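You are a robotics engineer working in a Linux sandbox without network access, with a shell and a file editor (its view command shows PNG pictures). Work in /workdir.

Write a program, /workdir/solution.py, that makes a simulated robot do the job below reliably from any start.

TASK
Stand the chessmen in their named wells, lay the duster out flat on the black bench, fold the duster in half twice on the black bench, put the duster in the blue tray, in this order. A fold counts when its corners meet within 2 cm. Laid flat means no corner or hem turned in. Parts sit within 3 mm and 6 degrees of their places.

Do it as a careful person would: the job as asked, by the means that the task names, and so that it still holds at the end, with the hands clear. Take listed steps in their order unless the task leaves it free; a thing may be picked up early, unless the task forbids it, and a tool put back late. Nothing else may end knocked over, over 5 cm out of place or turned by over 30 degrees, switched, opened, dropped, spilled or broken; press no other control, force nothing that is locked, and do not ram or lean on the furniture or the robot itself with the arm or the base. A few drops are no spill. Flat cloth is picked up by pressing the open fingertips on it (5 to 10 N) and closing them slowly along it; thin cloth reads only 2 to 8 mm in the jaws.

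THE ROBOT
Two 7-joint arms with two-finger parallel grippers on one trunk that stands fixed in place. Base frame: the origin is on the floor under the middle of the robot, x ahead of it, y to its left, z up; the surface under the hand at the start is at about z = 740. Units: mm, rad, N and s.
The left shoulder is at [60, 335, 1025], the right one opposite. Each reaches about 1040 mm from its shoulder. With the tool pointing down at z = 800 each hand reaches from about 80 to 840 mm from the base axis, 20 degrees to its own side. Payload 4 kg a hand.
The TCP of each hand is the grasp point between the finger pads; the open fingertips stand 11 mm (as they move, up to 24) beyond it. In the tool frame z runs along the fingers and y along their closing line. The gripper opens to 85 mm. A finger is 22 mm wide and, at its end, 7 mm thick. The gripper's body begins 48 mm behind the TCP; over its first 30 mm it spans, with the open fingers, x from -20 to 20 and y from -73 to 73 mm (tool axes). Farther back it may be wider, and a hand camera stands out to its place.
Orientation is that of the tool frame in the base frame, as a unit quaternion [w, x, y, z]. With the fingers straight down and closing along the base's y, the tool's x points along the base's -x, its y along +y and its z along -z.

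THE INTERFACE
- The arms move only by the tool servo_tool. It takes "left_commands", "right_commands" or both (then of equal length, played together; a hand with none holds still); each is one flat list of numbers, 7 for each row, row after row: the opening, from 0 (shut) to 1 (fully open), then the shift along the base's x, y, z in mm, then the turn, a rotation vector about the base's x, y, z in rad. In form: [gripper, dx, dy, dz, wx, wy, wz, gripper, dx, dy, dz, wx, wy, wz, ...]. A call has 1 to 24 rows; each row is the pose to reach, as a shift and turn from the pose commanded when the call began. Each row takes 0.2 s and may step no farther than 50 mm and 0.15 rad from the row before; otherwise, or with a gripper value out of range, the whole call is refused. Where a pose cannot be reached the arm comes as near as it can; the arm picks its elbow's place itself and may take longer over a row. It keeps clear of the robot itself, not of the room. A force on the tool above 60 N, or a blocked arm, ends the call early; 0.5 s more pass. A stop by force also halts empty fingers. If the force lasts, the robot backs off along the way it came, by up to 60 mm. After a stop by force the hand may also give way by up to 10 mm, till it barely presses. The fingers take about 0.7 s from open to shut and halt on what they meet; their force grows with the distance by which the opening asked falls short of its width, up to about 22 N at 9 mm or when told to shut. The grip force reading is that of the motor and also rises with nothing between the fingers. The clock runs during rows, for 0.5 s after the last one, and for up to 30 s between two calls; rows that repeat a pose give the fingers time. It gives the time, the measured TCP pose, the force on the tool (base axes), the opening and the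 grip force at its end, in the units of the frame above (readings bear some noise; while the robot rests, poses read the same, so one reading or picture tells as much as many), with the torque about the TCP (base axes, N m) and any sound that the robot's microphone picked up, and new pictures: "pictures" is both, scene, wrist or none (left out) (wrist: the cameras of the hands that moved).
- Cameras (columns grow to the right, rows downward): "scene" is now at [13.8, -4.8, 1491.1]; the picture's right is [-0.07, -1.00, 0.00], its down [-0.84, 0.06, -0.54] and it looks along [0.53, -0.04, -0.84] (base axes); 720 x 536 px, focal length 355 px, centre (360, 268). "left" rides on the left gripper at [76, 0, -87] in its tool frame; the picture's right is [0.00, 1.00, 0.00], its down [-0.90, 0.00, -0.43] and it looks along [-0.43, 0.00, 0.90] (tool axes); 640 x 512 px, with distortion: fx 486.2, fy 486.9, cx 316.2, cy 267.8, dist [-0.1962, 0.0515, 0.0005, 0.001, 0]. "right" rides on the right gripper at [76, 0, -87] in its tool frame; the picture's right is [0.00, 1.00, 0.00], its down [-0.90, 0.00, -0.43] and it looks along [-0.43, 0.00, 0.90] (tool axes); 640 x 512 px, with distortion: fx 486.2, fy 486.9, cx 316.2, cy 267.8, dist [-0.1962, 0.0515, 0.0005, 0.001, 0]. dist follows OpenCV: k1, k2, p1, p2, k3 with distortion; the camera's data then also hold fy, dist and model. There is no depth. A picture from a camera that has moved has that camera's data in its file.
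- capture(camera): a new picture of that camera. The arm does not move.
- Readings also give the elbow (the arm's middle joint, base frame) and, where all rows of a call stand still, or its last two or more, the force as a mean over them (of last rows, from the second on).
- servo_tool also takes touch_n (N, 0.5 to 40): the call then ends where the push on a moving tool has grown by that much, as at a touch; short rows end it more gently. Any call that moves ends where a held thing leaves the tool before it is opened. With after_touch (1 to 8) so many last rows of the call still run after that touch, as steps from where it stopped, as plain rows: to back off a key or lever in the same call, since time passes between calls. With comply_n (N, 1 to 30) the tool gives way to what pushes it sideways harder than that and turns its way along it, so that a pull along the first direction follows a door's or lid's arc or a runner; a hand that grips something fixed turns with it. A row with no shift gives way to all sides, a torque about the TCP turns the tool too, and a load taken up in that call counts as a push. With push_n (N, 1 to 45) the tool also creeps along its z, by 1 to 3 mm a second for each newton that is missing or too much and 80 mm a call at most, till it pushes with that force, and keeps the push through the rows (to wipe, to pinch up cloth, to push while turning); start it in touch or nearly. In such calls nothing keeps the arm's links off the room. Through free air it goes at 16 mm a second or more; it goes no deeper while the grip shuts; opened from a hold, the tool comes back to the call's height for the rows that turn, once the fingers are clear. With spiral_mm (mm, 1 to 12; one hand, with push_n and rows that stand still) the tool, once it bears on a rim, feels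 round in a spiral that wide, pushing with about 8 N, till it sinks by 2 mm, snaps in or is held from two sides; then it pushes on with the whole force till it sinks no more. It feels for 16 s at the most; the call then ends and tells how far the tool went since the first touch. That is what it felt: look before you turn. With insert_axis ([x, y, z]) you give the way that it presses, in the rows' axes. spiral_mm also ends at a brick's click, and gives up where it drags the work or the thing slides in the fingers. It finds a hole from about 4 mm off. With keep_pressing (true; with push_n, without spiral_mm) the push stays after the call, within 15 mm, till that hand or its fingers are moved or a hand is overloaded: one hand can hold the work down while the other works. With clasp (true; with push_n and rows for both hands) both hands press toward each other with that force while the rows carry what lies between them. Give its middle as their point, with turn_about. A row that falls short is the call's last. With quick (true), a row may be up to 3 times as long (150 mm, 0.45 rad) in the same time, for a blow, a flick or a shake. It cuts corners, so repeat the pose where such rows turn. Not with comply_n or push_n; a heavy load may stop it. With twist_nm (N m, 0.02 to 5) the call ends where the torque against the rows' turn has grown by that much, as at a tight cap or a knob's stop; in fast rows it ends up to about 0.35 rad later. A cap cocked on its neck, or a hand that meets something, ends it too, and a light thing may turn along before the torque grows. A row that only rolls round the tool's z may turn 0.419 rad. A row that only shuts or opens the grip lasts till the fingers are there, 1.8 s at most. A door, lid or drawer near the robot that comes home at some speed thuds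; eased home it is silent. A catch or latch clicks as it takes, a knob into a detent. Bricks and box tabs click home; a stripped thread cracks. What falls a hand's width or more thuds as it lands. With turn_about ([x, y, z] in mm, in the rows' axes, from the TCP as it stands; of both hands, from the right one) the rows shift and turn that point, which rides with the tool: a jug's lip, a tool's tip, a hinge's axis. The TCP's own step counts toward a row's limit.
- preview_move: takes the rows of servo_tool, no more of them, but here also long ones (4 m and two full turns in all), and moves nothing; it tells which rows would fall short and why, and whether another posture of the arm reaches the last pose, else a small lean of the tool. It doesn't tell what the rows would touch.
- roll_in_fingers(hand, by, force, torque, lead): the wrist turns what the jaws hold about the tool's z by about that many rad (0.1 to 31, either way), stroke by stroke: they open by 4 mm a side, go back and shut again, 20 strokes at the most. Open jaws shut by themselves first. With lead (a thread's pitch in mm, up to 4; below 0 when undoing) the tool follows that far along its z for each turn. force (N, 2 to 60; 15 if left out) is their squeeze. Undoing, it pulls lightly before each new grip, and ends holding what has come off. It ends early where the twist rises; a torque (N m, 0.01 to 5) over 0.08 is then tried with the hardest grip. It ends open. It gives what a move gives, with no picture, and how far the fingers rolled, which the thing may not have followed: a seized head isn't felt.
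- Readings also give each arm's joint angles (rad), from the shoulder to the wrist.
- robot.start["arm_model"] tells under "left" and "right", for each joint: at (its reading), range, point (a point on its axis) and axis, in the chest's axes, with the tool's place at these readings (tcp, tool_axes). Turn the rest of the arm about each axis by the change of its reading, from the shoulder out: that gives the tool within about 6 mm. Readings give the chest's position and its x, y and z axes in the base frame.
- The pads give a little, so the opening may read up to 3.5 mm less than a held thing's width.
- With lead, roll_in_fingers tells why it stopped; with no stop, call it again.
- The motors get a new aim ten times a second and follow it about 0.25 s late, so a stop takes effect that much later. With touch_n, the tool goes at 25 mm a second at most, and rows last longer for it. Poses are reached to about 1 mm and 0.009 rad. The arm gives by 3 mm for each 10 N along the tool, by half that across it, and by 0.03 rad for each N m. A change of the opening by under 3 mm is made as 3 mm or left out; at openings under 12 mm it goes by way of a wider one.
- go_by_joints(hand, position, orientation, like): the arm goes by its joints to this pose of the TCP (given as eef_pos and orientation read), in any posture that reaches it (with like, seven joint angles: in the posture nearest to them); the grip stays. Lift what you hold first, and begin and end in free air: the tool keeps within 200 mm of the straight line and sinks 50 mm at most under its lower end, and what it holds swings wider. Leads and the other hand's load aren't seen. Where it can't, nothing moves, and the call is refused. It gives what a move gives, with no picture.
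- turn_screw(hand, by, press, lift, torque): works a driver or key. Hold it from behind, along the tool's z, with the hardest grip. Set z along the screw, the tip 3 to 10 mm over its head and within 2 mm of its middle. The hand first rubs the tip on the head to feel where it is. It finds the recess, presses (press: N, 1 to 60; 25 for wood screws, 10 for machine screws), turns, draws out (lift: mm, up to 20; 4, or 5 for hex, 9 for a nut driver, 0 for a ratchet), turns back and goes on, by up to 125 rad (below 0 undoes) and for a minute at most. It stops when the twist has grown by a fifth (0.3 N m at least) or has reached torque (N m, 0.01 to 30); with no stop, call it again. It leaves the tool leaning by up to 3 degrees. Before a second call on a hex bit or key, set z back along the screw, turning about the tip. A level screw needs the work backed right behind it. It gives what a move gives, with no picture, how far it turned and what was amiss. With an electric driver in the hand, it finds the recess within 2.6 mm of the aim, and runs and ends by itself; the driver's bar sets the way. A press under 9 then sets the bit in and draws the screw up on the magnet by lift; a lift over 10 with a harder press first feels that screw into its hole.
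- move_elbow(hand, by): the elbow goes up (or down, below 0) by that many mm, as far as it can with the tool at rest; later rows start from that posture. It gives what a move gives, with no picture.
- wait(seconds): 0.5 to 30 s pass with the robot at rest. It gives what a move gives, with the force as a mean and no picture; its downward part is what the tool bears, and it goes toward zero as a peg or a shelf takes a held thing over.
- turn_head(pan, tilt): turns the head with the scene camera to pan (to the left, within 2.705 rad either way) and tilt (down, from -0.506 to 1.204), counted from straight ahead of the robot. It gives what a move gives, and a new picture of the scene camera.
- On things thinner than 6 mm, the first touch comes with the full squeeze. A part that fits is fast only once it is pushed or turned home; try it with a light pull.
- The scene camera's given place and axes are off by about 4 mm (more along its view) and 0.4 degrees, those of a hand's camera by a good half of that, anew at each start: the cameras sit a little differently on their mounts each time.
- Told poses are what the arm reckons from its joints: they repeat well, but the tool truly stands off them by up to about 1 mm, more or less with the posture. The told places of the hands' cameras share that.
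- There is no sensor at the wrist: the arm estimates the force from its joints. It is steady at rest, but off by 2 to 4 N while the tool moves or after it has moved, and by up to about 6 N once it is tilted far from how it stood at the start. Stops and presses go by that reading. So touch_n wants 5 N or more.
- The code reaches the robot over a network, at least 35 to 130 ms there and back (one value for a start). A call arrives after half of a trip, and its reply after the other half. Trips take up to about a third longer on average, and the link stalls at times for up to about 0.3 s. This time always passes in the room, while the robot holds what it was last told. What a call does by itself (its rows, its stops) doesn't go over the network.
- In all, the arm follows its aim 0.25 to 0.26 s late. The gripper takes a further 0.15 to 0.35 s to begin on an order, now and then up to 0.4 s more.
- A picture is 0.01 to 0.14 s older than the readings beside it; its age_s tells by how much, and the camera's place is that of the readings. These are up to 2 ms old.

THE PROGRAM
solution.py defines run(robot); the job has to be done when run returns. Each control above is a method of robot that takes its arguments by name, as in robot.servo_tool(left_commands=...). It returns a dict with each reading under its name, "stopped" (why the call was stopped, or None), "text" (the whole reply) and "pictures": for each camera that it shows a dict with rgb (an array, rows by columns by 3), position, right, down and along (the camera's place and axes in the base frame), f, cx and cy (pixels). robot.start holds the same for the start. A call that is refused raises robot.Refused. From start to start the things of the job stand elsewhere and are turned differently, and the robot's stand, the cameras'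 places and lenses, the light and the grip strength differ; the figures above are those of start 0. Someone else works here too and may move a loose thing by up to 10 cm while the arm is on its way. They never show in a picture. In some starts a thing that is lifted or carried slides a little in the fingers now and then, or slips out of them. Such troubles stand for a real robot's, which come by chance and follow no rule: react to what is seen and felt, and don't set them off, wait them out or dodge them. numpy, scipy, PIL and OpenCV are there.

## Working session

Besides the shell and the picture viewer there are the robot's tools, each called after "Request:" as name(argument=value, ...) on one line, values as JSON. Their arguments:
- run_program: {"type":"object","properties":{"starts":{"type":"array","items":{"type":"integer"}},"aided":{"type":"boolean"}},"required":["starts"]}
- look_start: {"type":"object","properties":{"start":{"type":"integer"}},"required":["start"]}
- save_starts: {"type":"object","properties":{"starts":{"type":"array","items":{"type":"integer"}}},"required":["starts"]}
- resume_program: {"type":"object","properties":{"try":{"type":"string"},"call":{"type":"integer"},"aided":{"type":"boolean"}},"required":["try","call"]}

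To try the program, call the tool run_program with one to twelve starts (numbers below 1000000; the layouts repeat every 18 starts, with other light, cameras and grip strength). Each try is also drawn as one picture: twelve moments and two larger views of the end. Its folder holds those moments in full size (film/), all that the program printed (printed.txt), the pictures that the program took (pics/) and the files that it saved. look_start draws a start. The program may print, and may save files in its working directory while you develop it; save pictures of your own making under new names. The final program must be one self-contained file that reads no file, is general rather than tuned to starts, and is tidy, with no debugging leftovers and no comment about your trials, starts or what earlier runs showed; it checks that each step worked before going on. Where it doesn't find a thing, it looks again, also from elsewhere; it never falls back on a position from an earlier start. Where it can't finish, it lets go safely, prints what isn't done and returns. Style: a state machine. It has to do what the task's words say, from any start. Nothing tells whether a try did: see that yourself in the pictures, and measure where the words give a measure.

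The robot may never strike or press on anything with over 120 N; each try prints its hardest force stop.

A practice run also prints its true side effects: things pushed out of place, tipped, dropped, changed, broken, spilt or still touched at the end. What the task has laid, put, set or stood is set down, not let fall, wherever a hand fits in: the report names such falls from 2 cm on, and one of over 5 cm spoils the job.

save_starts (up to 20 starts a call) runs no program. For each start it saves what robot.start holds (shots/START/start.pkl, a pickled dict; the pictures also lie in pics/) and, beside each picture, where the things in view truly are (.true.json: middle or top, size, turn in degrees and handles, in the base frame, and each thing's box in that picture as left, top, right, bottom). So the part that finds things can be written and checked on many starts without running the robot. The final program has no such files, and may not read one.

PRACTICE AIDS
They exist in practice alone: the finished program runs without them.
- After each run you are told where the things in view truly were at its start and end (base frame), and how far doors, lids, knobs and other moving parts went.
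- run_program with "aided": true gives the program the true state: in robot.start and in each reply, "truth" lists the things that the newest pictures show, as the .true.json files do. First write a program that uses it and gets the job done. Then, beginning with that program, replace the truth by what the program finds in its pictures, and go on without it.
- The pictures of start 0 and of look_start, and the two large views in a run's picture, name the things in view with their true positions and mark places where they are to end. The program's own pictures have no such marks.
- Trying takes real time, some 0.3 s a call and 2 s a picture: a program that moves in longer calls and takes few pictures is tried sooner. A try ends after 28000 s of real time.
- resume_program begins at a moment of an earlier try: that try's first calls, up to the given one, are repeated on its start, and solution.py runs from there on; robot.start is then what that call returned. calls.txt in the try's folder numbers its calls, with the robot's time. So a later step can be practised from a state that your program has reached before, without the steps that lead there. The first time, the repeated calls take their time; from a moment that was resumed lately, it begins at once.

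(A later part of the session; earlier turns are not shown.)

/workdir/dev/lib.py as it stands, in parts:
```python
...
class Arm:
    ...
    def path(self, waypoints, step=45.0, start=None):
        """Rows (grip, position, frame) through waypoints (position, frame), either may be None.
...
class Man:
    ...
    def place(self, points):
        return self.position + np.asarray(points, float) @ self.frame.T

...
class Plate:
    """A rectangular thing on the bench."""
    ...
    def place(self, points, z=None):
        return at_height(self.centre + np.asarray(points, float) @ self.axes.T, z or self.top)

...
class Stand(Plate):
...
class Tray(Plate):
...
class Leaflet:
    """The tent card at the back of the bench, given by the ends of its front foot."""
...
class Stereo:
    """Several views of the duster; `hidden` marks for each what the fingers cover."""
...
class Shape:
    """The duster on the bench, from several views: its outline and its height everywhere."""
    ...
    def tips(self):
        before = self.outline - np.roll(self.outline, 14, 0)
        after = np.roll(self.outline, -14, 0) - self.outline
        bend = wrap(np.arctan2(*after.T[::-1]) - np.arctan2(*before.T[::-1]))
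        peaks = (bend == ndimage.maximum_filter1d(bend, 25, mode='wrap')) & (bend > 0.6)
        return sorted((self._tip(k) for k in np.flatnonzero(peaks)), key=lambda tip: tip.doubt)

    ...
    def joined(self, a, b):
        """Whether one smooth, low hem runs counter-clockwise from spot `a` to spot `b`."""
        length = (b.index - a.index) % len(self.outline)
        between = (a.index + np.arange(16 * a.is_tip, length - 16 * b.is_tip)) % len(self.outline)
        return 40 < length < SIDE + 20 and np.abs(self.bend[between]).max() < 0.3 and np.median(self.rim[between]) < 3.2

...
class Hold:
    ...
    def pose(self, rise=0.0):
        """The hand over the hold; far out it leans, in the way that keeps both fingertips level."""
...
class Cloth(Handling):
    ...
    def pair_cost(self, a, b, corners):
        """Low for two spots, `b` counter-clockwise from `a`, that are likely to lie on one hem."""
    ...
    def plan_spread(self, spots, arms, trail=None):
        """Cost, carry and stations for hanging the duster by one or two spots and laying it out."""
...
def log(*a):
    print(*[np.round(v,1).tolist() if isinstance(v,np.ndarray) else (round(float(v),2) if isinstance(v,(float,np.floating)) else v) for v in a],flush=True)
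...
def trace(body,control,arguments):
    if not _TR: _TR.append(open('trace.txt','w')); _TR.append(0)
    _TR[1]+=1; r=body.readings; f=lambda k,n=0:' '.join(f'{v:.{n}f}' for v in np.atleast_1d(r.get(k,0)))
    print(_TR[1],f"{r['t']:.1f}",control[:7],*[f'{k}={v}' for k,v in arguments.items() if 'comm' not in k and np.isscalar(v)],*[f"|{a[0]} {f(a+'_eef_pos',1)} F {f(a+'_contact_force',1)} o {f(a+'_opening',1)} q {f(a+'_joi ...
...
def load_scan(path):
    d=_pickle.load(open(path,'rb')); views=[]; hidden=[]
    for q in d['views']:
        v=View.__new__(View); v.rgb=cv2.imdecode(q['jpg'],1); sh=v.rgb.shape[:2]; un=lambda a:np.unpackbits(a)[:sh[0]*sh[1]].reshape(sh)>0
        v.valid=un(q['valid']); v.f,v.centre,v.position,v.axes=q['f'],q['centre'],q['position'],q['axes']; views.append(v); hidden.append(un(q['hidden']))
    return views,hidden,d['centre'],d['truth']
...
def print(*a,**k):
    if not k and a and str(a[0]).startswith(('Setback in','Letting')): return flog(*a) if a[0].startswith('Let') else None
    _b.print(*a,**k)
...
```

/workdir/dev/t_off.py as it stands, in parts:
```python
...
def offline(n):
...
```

```bash
cd /workdir && cat > dev/t_mend.py <<'EOF'
import sys,glob,re,json,numpy as np
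for run in sys.argv[1:]:
  for d in sorted(glob.glob(f'runs/{run}_start*')):
    L=open(d+'/log.txt').read().splitlines(); scans=[]; act=None
    for i,l in enumerate(L):
        w=l.split()
        if not w: continue
        if w[0]=='spread': act=(w[3],[(np.array(json.loads(a)),float(b)) for a,b in re.findall(r'\((\[.*?\]), ([\d.]+)\)',l)],w[1],w[2])
        if w[0]=='STATE' and w[1] not in ('spread','examine'): act=None
        if w[0]=='scan' and w[1]!='by' and '[[' in l:
            C=np.array(json.loads(re.search(r'\[\[.*\]\]',l).group())); tips=[]
            for x in L[i+1:i+7]:
                if x.startswith('   tip'): tips.append((np.array(json.loads(re.search(r'\[.*?\]',x).group())),float(x.split('] ')[1].split()[0])))
                else: break
            dd=[min([(t[1]) for t in tips if np.linalg.norm(t[0]-c[:2])<15],default=99) for c in C]
            u=[x for x in L[i:i+9] if 'untidy' in x][:1]; u=max(eval(re.search(r'\[.*?\]',u[0]).group())) if u else None
            cur=dict(n=w[1],a=float(w[3]),C=C,dd=np.array(dd),u=u)
            if act and scans and scans[-1]['a']>.88 and scans[-1]['dd'].max()>7 and u:
                p=scans[-1]; held=[int(np.argmin(np.linalg.norm(p['C'][:,:2]-q,axis=1))) for q,_ in act[1]]
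                print(d[5:],p['n'],p['a'],act[0],' '.join(f"{'*' if k in held else ' '}{a:2.0f}>{b:<2.0f}" for k,(a,b) in enumerate(zip(p['dd'],cur['dd']))),'=>',cur['a'],u)
            if u: act=None
            scans.append(cur)
EOF
python3 dev/t_mend.py 060 061 062
```

```text
060_start0 6 0.94 HC+ * 2>3   99>2    2>1  * 0>3  => 0.96 6.4
060_start1 9 1.01 CC- * 2>1    1>1    2>0  *13>99 => 0.98 4.88
060_start1 10 0.98 CC+ * 1>4  * 1>1    0>0   99>1  => 1.01 1.33
060_start1 12 1.02 CC- * 3>1    0>1    1>1  *99>99 => 1.02 2.03
060_start1 13 1.02 CC- * 1>2  * 1>2    1>0   99>2  => 1.01 0.73
060_start13 6 1.01 CC-   4>2  * 2>3  * 1>1   99>1  => 1.03 1.18
060_start14 8 1.01 CC+ * 1>2  * 1>0    3>1   99>99 => 1.02 2.72
060_start14 9 1.02 CC+ * 2>1    0>1    1>1  *99>2  => 1.02 0.82
060_start16 10 0.89 CC+ * 1>2    6>1   99>2  * 1>1  => 1.01 1.61
060_start8 23 0.97 CH+   7>3    2>9  * 2>3  * 1>1  => 0.9 13.25
060_start8 24 0.9 CC- * 3>3    9>3    3>2  * 1>2  => 1.01 0.93
061_start0 23 0.9 CH+   6>99 * 3>99 * 3>2   14>2  => 0.82 21.43
061_start0 25 0.99 CC-   1>1    3>3  *10>8  * 1>1  => 1.01 1.78
061_start0 26 1.01 CC-   1>1    3>3  * 8>8  * 1>1  => 1.0 2.23
061_start0 27 1.0 hh+   1>99 * 3>99   8>2  * 1>3  => 0.84 19.46
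061_start0 29 0.9 HC+ * 1>3  * 3>5    8>3    4>3  => 0.91 11.56
061_start19 7 0.95 CC+   2>1  * 3>2  * 1>2    7>2  => 1.01 1.44
061_start23 7 0.95 CC+   9>1  * 2>1  * 1>2    2>1  => 1.03 0.59
061_start40 8 0.89 CC+ * 1>7    6>2   99>1  * 0>1  => 0.88 15.85
061_start40 30 1.0 CC-  12>1    2>1  * 4>2  * 3>1  => 1.03 0.79
061_start42 5 0.94 CC+   3>3  * 1>2  * 1>1    8>2  => 1.01 1.47
061_start42 26 0.89 CC-  99>1    2>2  * 1>2  * 1>2  => 1.0 2.13
061_start43 7 0.95 CC+   3>2  * 1>2  * 1>4    8>2  => 1.01 1.34
061_start43 11 1.0 CC-   3>1  * 0>1  * 2>2   99>1  => 1.04 1.1
061_start43 17 0.96 CC-   2>2  * 1>1  * 1>3   99>2  => 1.02 1.19
061_start43 19 0.97 CC-  15>1  * 1>2  * 2>2    2>2  => 1.03 1.14
061_start46 5 0.89 cc+ * 8>7    3>99   3>3  * 2>2  => 0.9 13.61
061_start46 6 0.9 CH-   7>2   99>2  * 3>2  * 2>1  => 0.99 3.13
061_start46 9 1.02 CC- * 2>2  * 1>2    8>2    0>0  => 1.03 0.82
061_start8 34 0.91 CC- * 4>2    2>1   99>1  * 0>1  => 1.02 0.98
062_start21 9 0.92 CC-  11>1  * 0>1  * 6>99   2>3  => 0.99 3.38
062_start21 10 0.99 CC- * 1>0  * 1>2   99>1    3>1  => 1.03 0.85
062_start21 24 0.9 CC-  99>2  * 0>1  * 1>4   99>9  => 1.02 2.65
062_start21 25 1.02 CC- * 2>1  * 1>1    4>1    9>8  => 1.03 2.99
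062_start21 26 1.03 CC- * 1>4    1>1    1>1  * 8>2  => 0.99 3.53
062_start21 30 1.01 CC-  12>1  * 1>8  * 1>2    3>4  => 0.93 9.55
062_start21 31 0.93 HC- * 1>1  * 8>99   2>1    4>4  => 0.98 3.9
062_start21 32 0.98 CC- * 1>3   99>1    1>1  * 4>7  => 0.92 10.59
062_start21 33 0.92 CH- * 3>2  * 1>3    1>1    7>2  => 1.0 1.96
062_start26 6 0.91 CC+ * 0>9    3>2   14>2  * 0>2  => 0.91 12.29
062_start26 7 0.91 CC-   9>1    2>1  * 2>1  * 2>3  => 1.02 0.84
062_start31 5 0.98 CC+ * 1>1  * 1>1    8>1    2>4  => 1.01 0.92
062_start36 38 0.95 cc+ * 3>9  * 0>1    6>2   99>99 => 0.89 14.33
062_start36 39 0.89 CC-   9>1  * 1>3  * 2>2   99>7  => 1.0 1.92
062_start36 41 1.0 CC- * 2>7  * 2>1    1>0    7>7  => 0.98 4.95
062_start36 42 0.98 CC- * 7>3    1>1    0>0  * 7>5  => 0.99 2.88
062_start37 6 0.92 CC-   2>2  * 1>2  * 0>2   99>1  => 1.01 1.07
062_start48 10 0.95 CH+ * 1>4  * 1>1    4>1   99>1  => 1.0 1.94
062_start48 12 0.96 HC- * 2>1  * 3>99  12>4    2>0  => 0.97 5.73
062_start48 13 0.97 CC- * 1>4   99>1    4>1  * 0>7  => 1.03 0.93
062_start48 23 0.94 CC+ * 2>4  * 1>0    7>1    5>2  => 0.99 3.66
062_start48 25 0.94 HC- * 2>1  * 3>99  17>6    1>1  => 0.88 15.17
062_start58 35 0.9 CC-  99>2    1>2  * 2>1  * 0>5  => 0.97 5.89
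062_start60 23 0.95 CC- * 1>0    5>5   99>11 * 0>1  => 0.99 3.53
062_start60 24 0.99 CC- * 0>0    5>5   11>13 * 1>1  => 0.99 3.48
062_start60 25 0.99 CC- * 0>1  * 5>5   13>21   1>1  => 0.96 6.65
062_start60 26 0.96 hh-   1>99 * 5>99  21>8  * 1>99 => 0.71 33.54
062_start60 31 1.0 CC- * 0>1  * 1>0   12>9    3>1  => 0.99 3.52
062_start60 32 0.99 CC+   1>1  * 0>99 * 9>99   1>99 => 0.85 18.73
062_start60 34 0.89 CC- * 1>2  *99>10  15>8    1>1  => 0.92 10.55
062_start60 35 0.92 CC+ * 2>1   10>4    8>19 * 1>99 => 0.97 5.47
062_start60 40 0.96 CC+ * 1>2  * 5>1   13>17   6>99 => 0.96 6.28
062_start60 41 0.96 HC- * 2>0    1>2   17>11 *99>99 => 0.98 4.32
062_start61 8 0.9 CC- * 3>1  * 1>1    8>1    8>2  => 1.02 0.75
062_start64 7 0.94 CC- * 0>2  * 3>1   10>1    4>2  => 1.01 1.06
```

```bash
cd /workdir && cat dev/t_fit.py; cat dev/ed.py; grep -n -A9 "^scan 26 \|^scan 14 \|^scan 25 " runs/062_start60/log.txt | cut -c1-200
```

```text
import sys,json,time,io,re; sys.path.insert(0,'dev')
from t_off import *
import lib
for run in sys.argv[1:]:
    L=open(f'runs/{run}/log.txt').read().splitlines(); S=[json.loads(l) for l in open(f'runs/{run}/states.txt')]; k=-1
    for i,l in enumerate(L):
        w=l.split()
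        if not w: continue
        if w[0]=='STATE': k+=1
        if w[0]=='scan' and w[1]!='by': n=int(w[1])
        if w[0]=='stretched': width=float(w[1])
        if w[0]=='spread': said=l
        if w[0]=='SETBACK' and ('no room' in l or 'out of reach' in l):
            d=S[k]; job=offline(int(run.split('start')[1])%18); job.loose=[]; job.front=d['front']; job.stand=Stand(*d['stand']); job.tray=Tray(*d['tray']); job.labels=d['labels']; job.seated=set(d['seated'])
            job.lane=Plate(*d['lane'][:3]); job.lane.front,job.lane.back=d['lane'][3:]; job.leaflet=Leaflet(*np.array(d['leaflet']))
            v,h,c,t=load_scan(f'runs/{run}/scan{n:02d}.pkl'); job.shape=Shape(Stereo(v,h),c); buf=io.StringIO(); lib._LOG[:]=[buf]
            t0=time.time(); carry,rising,laying=job.best_spread(); t1=time.time()
            if len(carry.holds)>1: carry.width=width
            try: job.fit_in(carry,laying,unit(laying[-1][0]-laying[0][0]))
            except Setback as e: print('STILL',e)
            print(run,n,l[17:40],said[:60],'| planned',round(carry.planned_width),buf.getvalue().replace('\n',' '),round(t1-t0),round(time.time()-t1),flush=True)
def sub(p,*pairs):
    s=open('/workdir/'+p).read()
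    for a,b in pairs:
        assert s.count(a)>=1,(p,a)
        s=s.replace(a,b)
    open('/workdir/'+p,'w').write(s)
375:scan 14 area 0.51 floor 1.15 true 0.51 [[287.0, -113.0, 746.0], [567.0, -186.0, 751.0], [585.0, -174.0, 744.0], [297.0, -116.0, 741.0]] t 932.0 rt 1885.57
376-   tip [287.4, -110.9] 0.8 [-0.05, 0.0, 0.17, 1.85, 2.05] true
377-   tip [326.0, 27.8] 1.66 [-0.08, 0.31, 0.13, 2.09, 4.98] 
378-   tip [608.9, -55.9] 5.34 [0.15, 0.02, 0.34, 8.64, 10.86] 
379-   tip [566.3, -185.0] 9.59 [0.72, 0.0, 1.46, 2.22, 2.72] 
380-   tip [584.9, -171.2] 12.73 [0.93, 0.0, 1.36, 2.65, 5.08] true
381-  untidy 1 [0.59, 0.25, 1.18, 1.35, 0.32, 0.43, -0.11] [300.7, 143.7, 294.3, 145.3]
382-STATE spread t 932.0 rt 1885.72
383- spread -2.3 2.69 CH+ ([287.0, -111.0], 0.8) ([546.0, -180.0], 0.9)
384-  moved? 0.0 81626
--
533:scan 25 area 0.99 floor -1.29 true 0.97 [[631.0, 13.0, 743.0], [341.0, -2.0, 751.0], [352.0, -266.0, 741.0], [635.0, -285.0, 741.0]] t 1451.5 rt 3824.17
534-   tip [629.2, 10.0] 0.26 [-0.04, 0.0, 0.2, 0.04, 1.38] true
535-   tip [631.7, -284.7] 0.93 [0.13, 0.0, 0.22, 0.76, 2.84] true
536-   tip [340.4, -4.3] 4.54 [0.38, 0.0, 0.34, 4.91, 2.99] 
537-   tip [352.1, -264.2] 12.71 [-0.44, 4.17, 1.59, 14.53, 10.38] true
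538-  untidy 0 [1.01, 1.91, 1.67, 1.52, 1.47, 1.31, 3.48] [272.0, 280.6, 304.1, 298.2]
539-STATE spread t 1451.5 rt 3824.32
540- spread -6.71 2.34 CC- ([629.0, 10.0], 0.3) ([340.0, -4.0], 4.5)
541-  elbow right [394.0, -236.1, 1262.9] [373.0, -205.1, 1277.0] [352.5, -171.8, 1280.1]
542-  moved? 0.0 136220
--
549:scan 26 area 0.96 floor -1.53 true 0.94 [[630.0, -284.0, 744.0], [622.0, 1.0, 751.0], [365.0, 8.0, 741.0], [336.0, -266.0, 741.0]] t 1506.0 rt 3945.62
550-   tip [336.4, -265.7] 0.58 [0.07, 0.0, 0.24, 1.21, 1.49] true
551-   tip [630.2, -286.0] 0.79 [-0.04, 0.0, 0.23, 0.95, 3.2] true
552-   tip [623.5, 0.7] 4.83 [-0.12, 2.58, 0.73, 4.03, 5.65] 
553-   tip [565.6, 15.7] 14.63 [0.94, 2.01, 1.46, 3.3, 6.9] 
554-   tip [371.3, 8.0] 20.7 [-0.92, 15.56, 1.35, 14.04, 8.35] true
555-  untidy 0 [1.01, 3.17, 2.1, 2.27, 1.63, 1.31, 6.65] [303.5, 304.1, 258.1, 277.1]
556-STATE spread t 1506.0 rt 3945.77
557- spread 10.32 1.67 hh- ([405.0, -271.0], 0.4) ([627.0, -135.0], 2.1)
558-  moved? 0.0 96795
```

```bash
cd /workdir && cat > dev/t_plan.py <<'EOF'
import sys,json,time,io,re; sys.path.insert(0,'dev')
from t_off import *
import lib
def job_at(run,n):
    L=open(f'runs/{run}/log.txt').read().splitlines(); S=[json.loads(l) for l in open(f'runs/{run}/states.txt')]; k=-1
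    for l in L:
        w=l.split()
        if w and w[0]=='STATE': k+=1
        if w and w[0]=='scan' and w[1]==str(n): break
    d=S[k]; job=offline(int(run.split('start')[1])%18); job.loose=[]; job.front=d['front']; job.stand=Stand(*d['stand']); job.tray=Tray(*d['tray']); job.labels=d['labels']; job.seated=set(d['seated'])
    job.lane=Plate(*d['lane'][:3]); job.lane.front,job.lane.back=d['lane'][3:]; job.leaflet=Leaflet(*np.array(d['leaflet'])); job.creases=[np.array(c) for c in d['creases']]
    v,h,c,t=load_scan(f'runs/{run}/scan{n:02d}.pkl'); job.shape=Shape(Stereo(v,h),c); return job
if __name__=='__main__':
  for a in sys.argv[1:]:
    run,n=a.split(':'); job=job_at(run,int(n)); s=job.shape; tips=s.tips()[:5]; job.last_area=s.area
    print(a,'tray',job.tray.pose.round(1),'stand',job.stand.pose.round(1),'lane',job.lane.pose,job.front)
    for p,q in itertools.permutations(tips,2):
        c=job.pair_cost(p,q,[])
        if c<np.inf:
            print(p.place.round(),q.place.round(),'joined',s.joined(p,q),round(c,1),[round(float(job.plan_spread([p,q],arms)[0]),1) for arms in (job.body.arms,job.body.arms[::-1])])
EOF
python3 dev/t_plan.py 062_start60:26 062_start60:25 062_start60:32
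```

```text
062_start60:26 tray [ 439.3 -430.8    0. ] stand [559.9 172.9   2. ] lane [ 472. -138.    0.] 212.0
[ 337. -267.] [ 630. -286.] joined True -3.2 [inf, inf]
[ 337. -267.] [624.   0.] joined False 18.4 [inf, inf]
[ 337. -267.] [566.  16.] joined False 26.1 [inf, 3.2]
[ 337. -267.] [366.   6.] joined False 18.7 [inf, 3.3]
[ 630. -286.] [624.   0.] joined False 13.6 [inf, 1.6]
[ 630. -286.] [566.  16.] joined False 26.0 [inf, 1.5]
[ 630. -286.] [366.   6.] joined False 29.7 [inf, inf]
[624.   0.] [ 337. -267.] joined False 18.4 [inf, inf]
[624.   0.] [ 630. -286.] joined False 13.6 [1.6, inf]
[624.   0.] [366.   6.] joined False 16.7 [4.1, inf]
[566.  16.] [ 337. -267.] joined False 26.1 [3.2, inf]
[566.  16.] [ 630. -286.] joined False 26.0 [1.5, inf]
[566.  16.] [366.   6.] joined False 21.0 [inf, inf]
[366.   6.] [ 337. -267.] joined False 18.7 [3.3, inf]
[366.   6.] [ 630. -286.] joined False 29.7 [inf, inf]
[366.   6.] [624.   0.] joined False 16.7 [inf, 4.1]
[366.   6.] [566.  16.] joined False 21.0 [inf, inf]
062_start60:25 tray [ 439.3 -430.8    0. ] stand [559.9 172.9   2. ] lane [ 472. -138.    0.] 212.0
[629.  11.] [340.  -5.] joined True 0.5 [2.9, 2.4]
[629.  11.] [ 352. -262.] joined False 24.8 [3.3, inf]
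[ 631. -285.] [629.  11.] joined True 3.2 [inf, 1.4]
[ 631. -285.] [340.  -5.] joined False 18.9 [inf, 4.6]
[340.  -5.] [ 631. -285.] joined False 18.9 [4.6, inf]
[340.  -5.] [ 352. -262.] joined False 20.3 [3.4, inf]
[ 352. -262.] [629.  11.] joined False 24.8 [inf, 3.3]
[ 352. -262.] [ 631. -285.] joined True 3.5 [inf, inf]
[ 352. -262.] [340.  -5.] joined False 20.3 [inf, 3.4]
062_start60:32 tray [ 439.3 -430.8    0. ] stand [559.9 172.9   2. ] lane [ 472. -138.    0.] 212.0
[641.  24.] [ 354. -263.] joined False 19.7 [inf, inf]
[641.  24.] [354. -15.] joined True 1.1 [2.9, inf]
[ 354. -263.] [641.  24.] joined False 19.7 [inf, inf]
[ 354. -263.] [ 648. -272.] joined True -3.5 [inf, inf]
[ 354. -263.] [354. -15.] joined False 14.9 [inf, 3.2]
[ 648. -272.] [641.  24.] joined True 2.7 [inf, 1.4]
[ 648. -272.] [354. -15.] joined False 19.2 [inf, 4.0]
[354. -15.] [ 354. -263.] joined False 14.9 [3.2, inf]
[354. -15.] [ 648. -272.] joined False 19.2 [4.0, inf]
```

```bash
cd /workdir && python3 - <<'EOF'
import sys,glob,re,numpy as np
R=[]
for d in sorted(glob.glob('runs/06[012]_start*')):
    T=[l for l in open(d+'/trace.txt')]
    for i,l in enumerate(T):
        if 'push_n=5.0' in l and 'push_n=5.0' not in T[i-1] and i>100:
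            P=lambda l:[[float(p.split()[j]) for j in (3,5,6,7,9)] for p in l.split('|')[1:3]]
            a,b=P(T[i-1]),P(l)
            if all(x[0]<800 and x[4]<5 for x in a):
                for k in (0,1): R.append([a[k][0]-764,b[k][0]-764,*a[k][1:4],*b[k][1:4]])
R=np.array(R); print(len(R))
for lo,hi in ((-2,2),(2,3),(3,4.5),(4.5,6),(6,8),(8,11),(11,30)):
    r=R[(R[:,1]>=lo)&(R[:,1]<hi)]
    print(lo,hi,len(r),'before lat',np.hypot(r[:,2],r[:,3]).mean().round(1),'z',r[:,4].mean().round(1),'| after lat',np.percentile(np.hypot(r[:,5],r[:,6]),[10,50,90]).round(1),'z',np.percentile(r[:,7],[10,50,90]).round(1),'norm',np.percentile(np.linalg.norm(r[:,5:],axis=1),[10,50,90]).round(1))
print(np.percentile(np.hypot(R[:,5],R[:,6]),[50,75,90,97,100]))
print(R[R[:,1]>9].round(1))
EOF
```

```text
774
-2 2 248 before lat 2.7 z -0.4 | after lat [1.  2.3 4.3] z [3.3 5.  6.2] norm [4.  5.6 7.4]
2 3 116 before lat 2.5 z 0.2 | after lat [1.1 2.6 4.5] z [1.4 4.2 5.4] norm [2.7 5.  6.4]
3 4.5 134 before lat 2.9 z 0.7 | after lat [1.  2.7 4.8] z [1.2 2.4 4.9] norm [2.1 4.1 6.3]
4.5 6 86 before lat 3.2 z 1.0 | after lat [1.1 2.9 5.4] z [1.2 2.6 4.8] norm [2.5 4.4 6.4]
6 8 94 before lat 3.4 z 1.6 | after lat [1.5 3.2 5.7] z [1.7 3.  4.5] norm [3.3 4.6 6.5]
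8 11 61 before lat 3.1 z 2.2 | after lat [1.1 2.9 4.6] z [2.4 4.1 4.9] norm [3.8 5.1 6.3]
11 30 35 before lat 2.9 z 4.4 | after lat [1.4 2.5 4.3] z [4.2 4.8 5.1] norm [4.8 5.4 6.4]
[ 2.62866311  3.55105618  4.86281535  6.51407394 10.06628035]
[[13.1  9.5 -0.2 -6.5  2.1  0.7 -5.   4.4]
 [12.2  9.1 -0.6  3.2  2.   1.1  3.9  3.3]
 [12.  11.5  1.6  0.7  2.7  0.7 -0.5  4.7]
 [13.4 13.3 -0.1  3.5  4.5  0.   3.7  4.7]
 [12.5  9.7  2.6  0.9  2.4  2.8 -0.4  3.5]
 [13.9 13.5 -2.2 -0.4  2.7 -1.9 -0.5  4.6]
 [13.2 11.8  1.6  5.8  1.9  2.4  6.2  4.8]
 [13.  12.7  1.7 -0.7  4.   1.5 -0.2  5. ]
 [12.7  9.1  0.7 -3.6  3.5  1.3 -2.9  2.1]
 [13.9 12.6 -2.  -7.   3.5 -1.6 -7.1  4.2]
 [13.3  9.7  1.2 -5.6  2.2  1.2 -5.   3.7]
 [11.5 10.6 -1.7  0.3  2.4 -1.   0.1  4.2]
 [14.4 14.3 -3.  -4.4  4.  -3.1 -3.2  4.6]
 [14.  13.4  0.9  0.2  2.5 -0.3  0.4  4.7]
 [13.  13.3  0.5 -2.   6.7  0.8 -2.   4.5]
 [12.8 10.4 -1.1  1.1  2.8 -1.3  0.9  4.5]
 [11.9 10.2 -1.2  1.2  0.5 -2.4  0.8  4.9]
 [14.4 14.5 -0.7  4.6  7.2 -1.1  3.8  4.9]
 [12.9 12.5  1.1 -2.3  4.2  1.3 -2.4  5.1]
 [12.4 10.3 -0.8 -4.1  3.7 -0.1 -4.1  3.9]
 [12.7 12.   1.  -4.   4.   0.8 -3.7  5. ]
 [14.  14.   0.9  2.   5.6 -0.1  2.   4.9]
 [13.4 11.9  0.1  3.2  3.4 -0.2  3.1  3.9]
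 [14.8 14.6 -0.9 -0.1  5.1 -1.2  0.1  4.9]
 [12.1 10.7 -2.6 -0.9  3.4  0.8 -1.4  4.4]
 [12.2 10.7 -0.3  1.   1.3  0.7  0.3  5.1]
 [12.9 11.1  0.  -2.   1.7  0.7 -1.9  4.4]
 [14.5 14.1  0.2  2.3  4.   0.5  2.9  4.4]
 [14.6 14.5  1.1  1.5  4.6  1.3  1.7  5.1]
 [12.7 10.3 -3.1  3.7  2.5 -1.9  3.9  4.5]
 [11.4  9.4  1.6 -2.   0.1  0.  -1.7  4.9]
 [11.7  9.4  0.8  2.2  2.7  0.2  3.5  4. ]
 [13.7 14.  -2.8 -2.3  6.3 -2.2 -3.2  5. ]
 [13.2 12.4 -0.8 -0.1  3.4 -1.8 -0.3  4.5]
 [13.7 13.3 -0.2  2.   3.   0.2  2.5  4.3]
 [12.   9.6 -0.7  3.   0.7 -0.3  2.9  4.5]
 [11.8 10.2 -1.2  2.6  1.5  0.4  2.7  5. ]
 [12.4 10.4 -2.9  2.8  3.  -2.5  2.5  4.1]
 [12.  10.8 -1.  -2.   2.3 -0.8 -2.1  4.2]
 [13.  12.8 -0.3 -1.   2.9 -0.5 -2.   4.2]
 [11.3 10.2  0.4 -0.4  3.3  0.1  0.1  4.5]
 [11.5  9.2  1.2 -1.8  3.9  1.  -2.4  4.1]
 [15.5 16.1  2.8  2.   9.   2.1  2.5  5.1]
 [11.4  9.6 -1.2 -2.8  3.8 -1.6 -2.9  3.9]
 [12.3 10.9 -0.1 -2.7  2.8  0.2 -1.7  4.4]
 [12.2 10.  -0.9  3.   0.8 -0.4  3.7  6. ]
 [12.9 12.4  1.6  2.5  4.2  0.9  1.8  4.9]
 [11.2 11.  -0.8  1.1  5.  -0.6  1.2  5.1]
 [14.2 14.5  1.5  4.3  9.4  0.8  2.1  5.4]
 [12.1 11.3 -2.3  2.6  4.3 -1.4  3.8  4.6]
 [14.2 13.4  2.4 -5.5  3.   3.1 -5.8  4.5]
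 [13.6 13.5  1.6 -1.1  4.4  1.7 -0.9  5. ]
 [11.9  9.9 -0.8  4.7  1.9 -0.7  4.5  4.4]
 [11.9 11.8  0.2  1.5  5.   1.2  2.3  4. ]
 [12.   9.2 -0.5  6.3  4.   1.3  9.7  1.6]
 [11.8  9.2 -1.9  4.4  3.9 -0.3  5.8  2.3]
 [11.7  9.9 -0.4 -2.   1.   0.1 -1.1  4.2]
 [12.5 12.   0.8  3.1  2.9  0.7  3.2  4.7]
 [13.8 13.3  1.7  1.9  3.4  1.6  1.5  4.8]
 [11.8  9.5 -2.5 -1.9  3.  -2.3 -1.4  2.9]
 [13.7 13.8  0.5  3.5  5.5  0.6  3.8  4.8]
 [14.1 14.1  0.4 -4.1  6.1  0.6 -3.5  5.1]
 [13.8 13.7  1.2 -1.3  4.8  1.4 -1.6  5.7]
 [11.4  9.6  0.5  2.   0.6 -0.5  3.6  4.8]]
```

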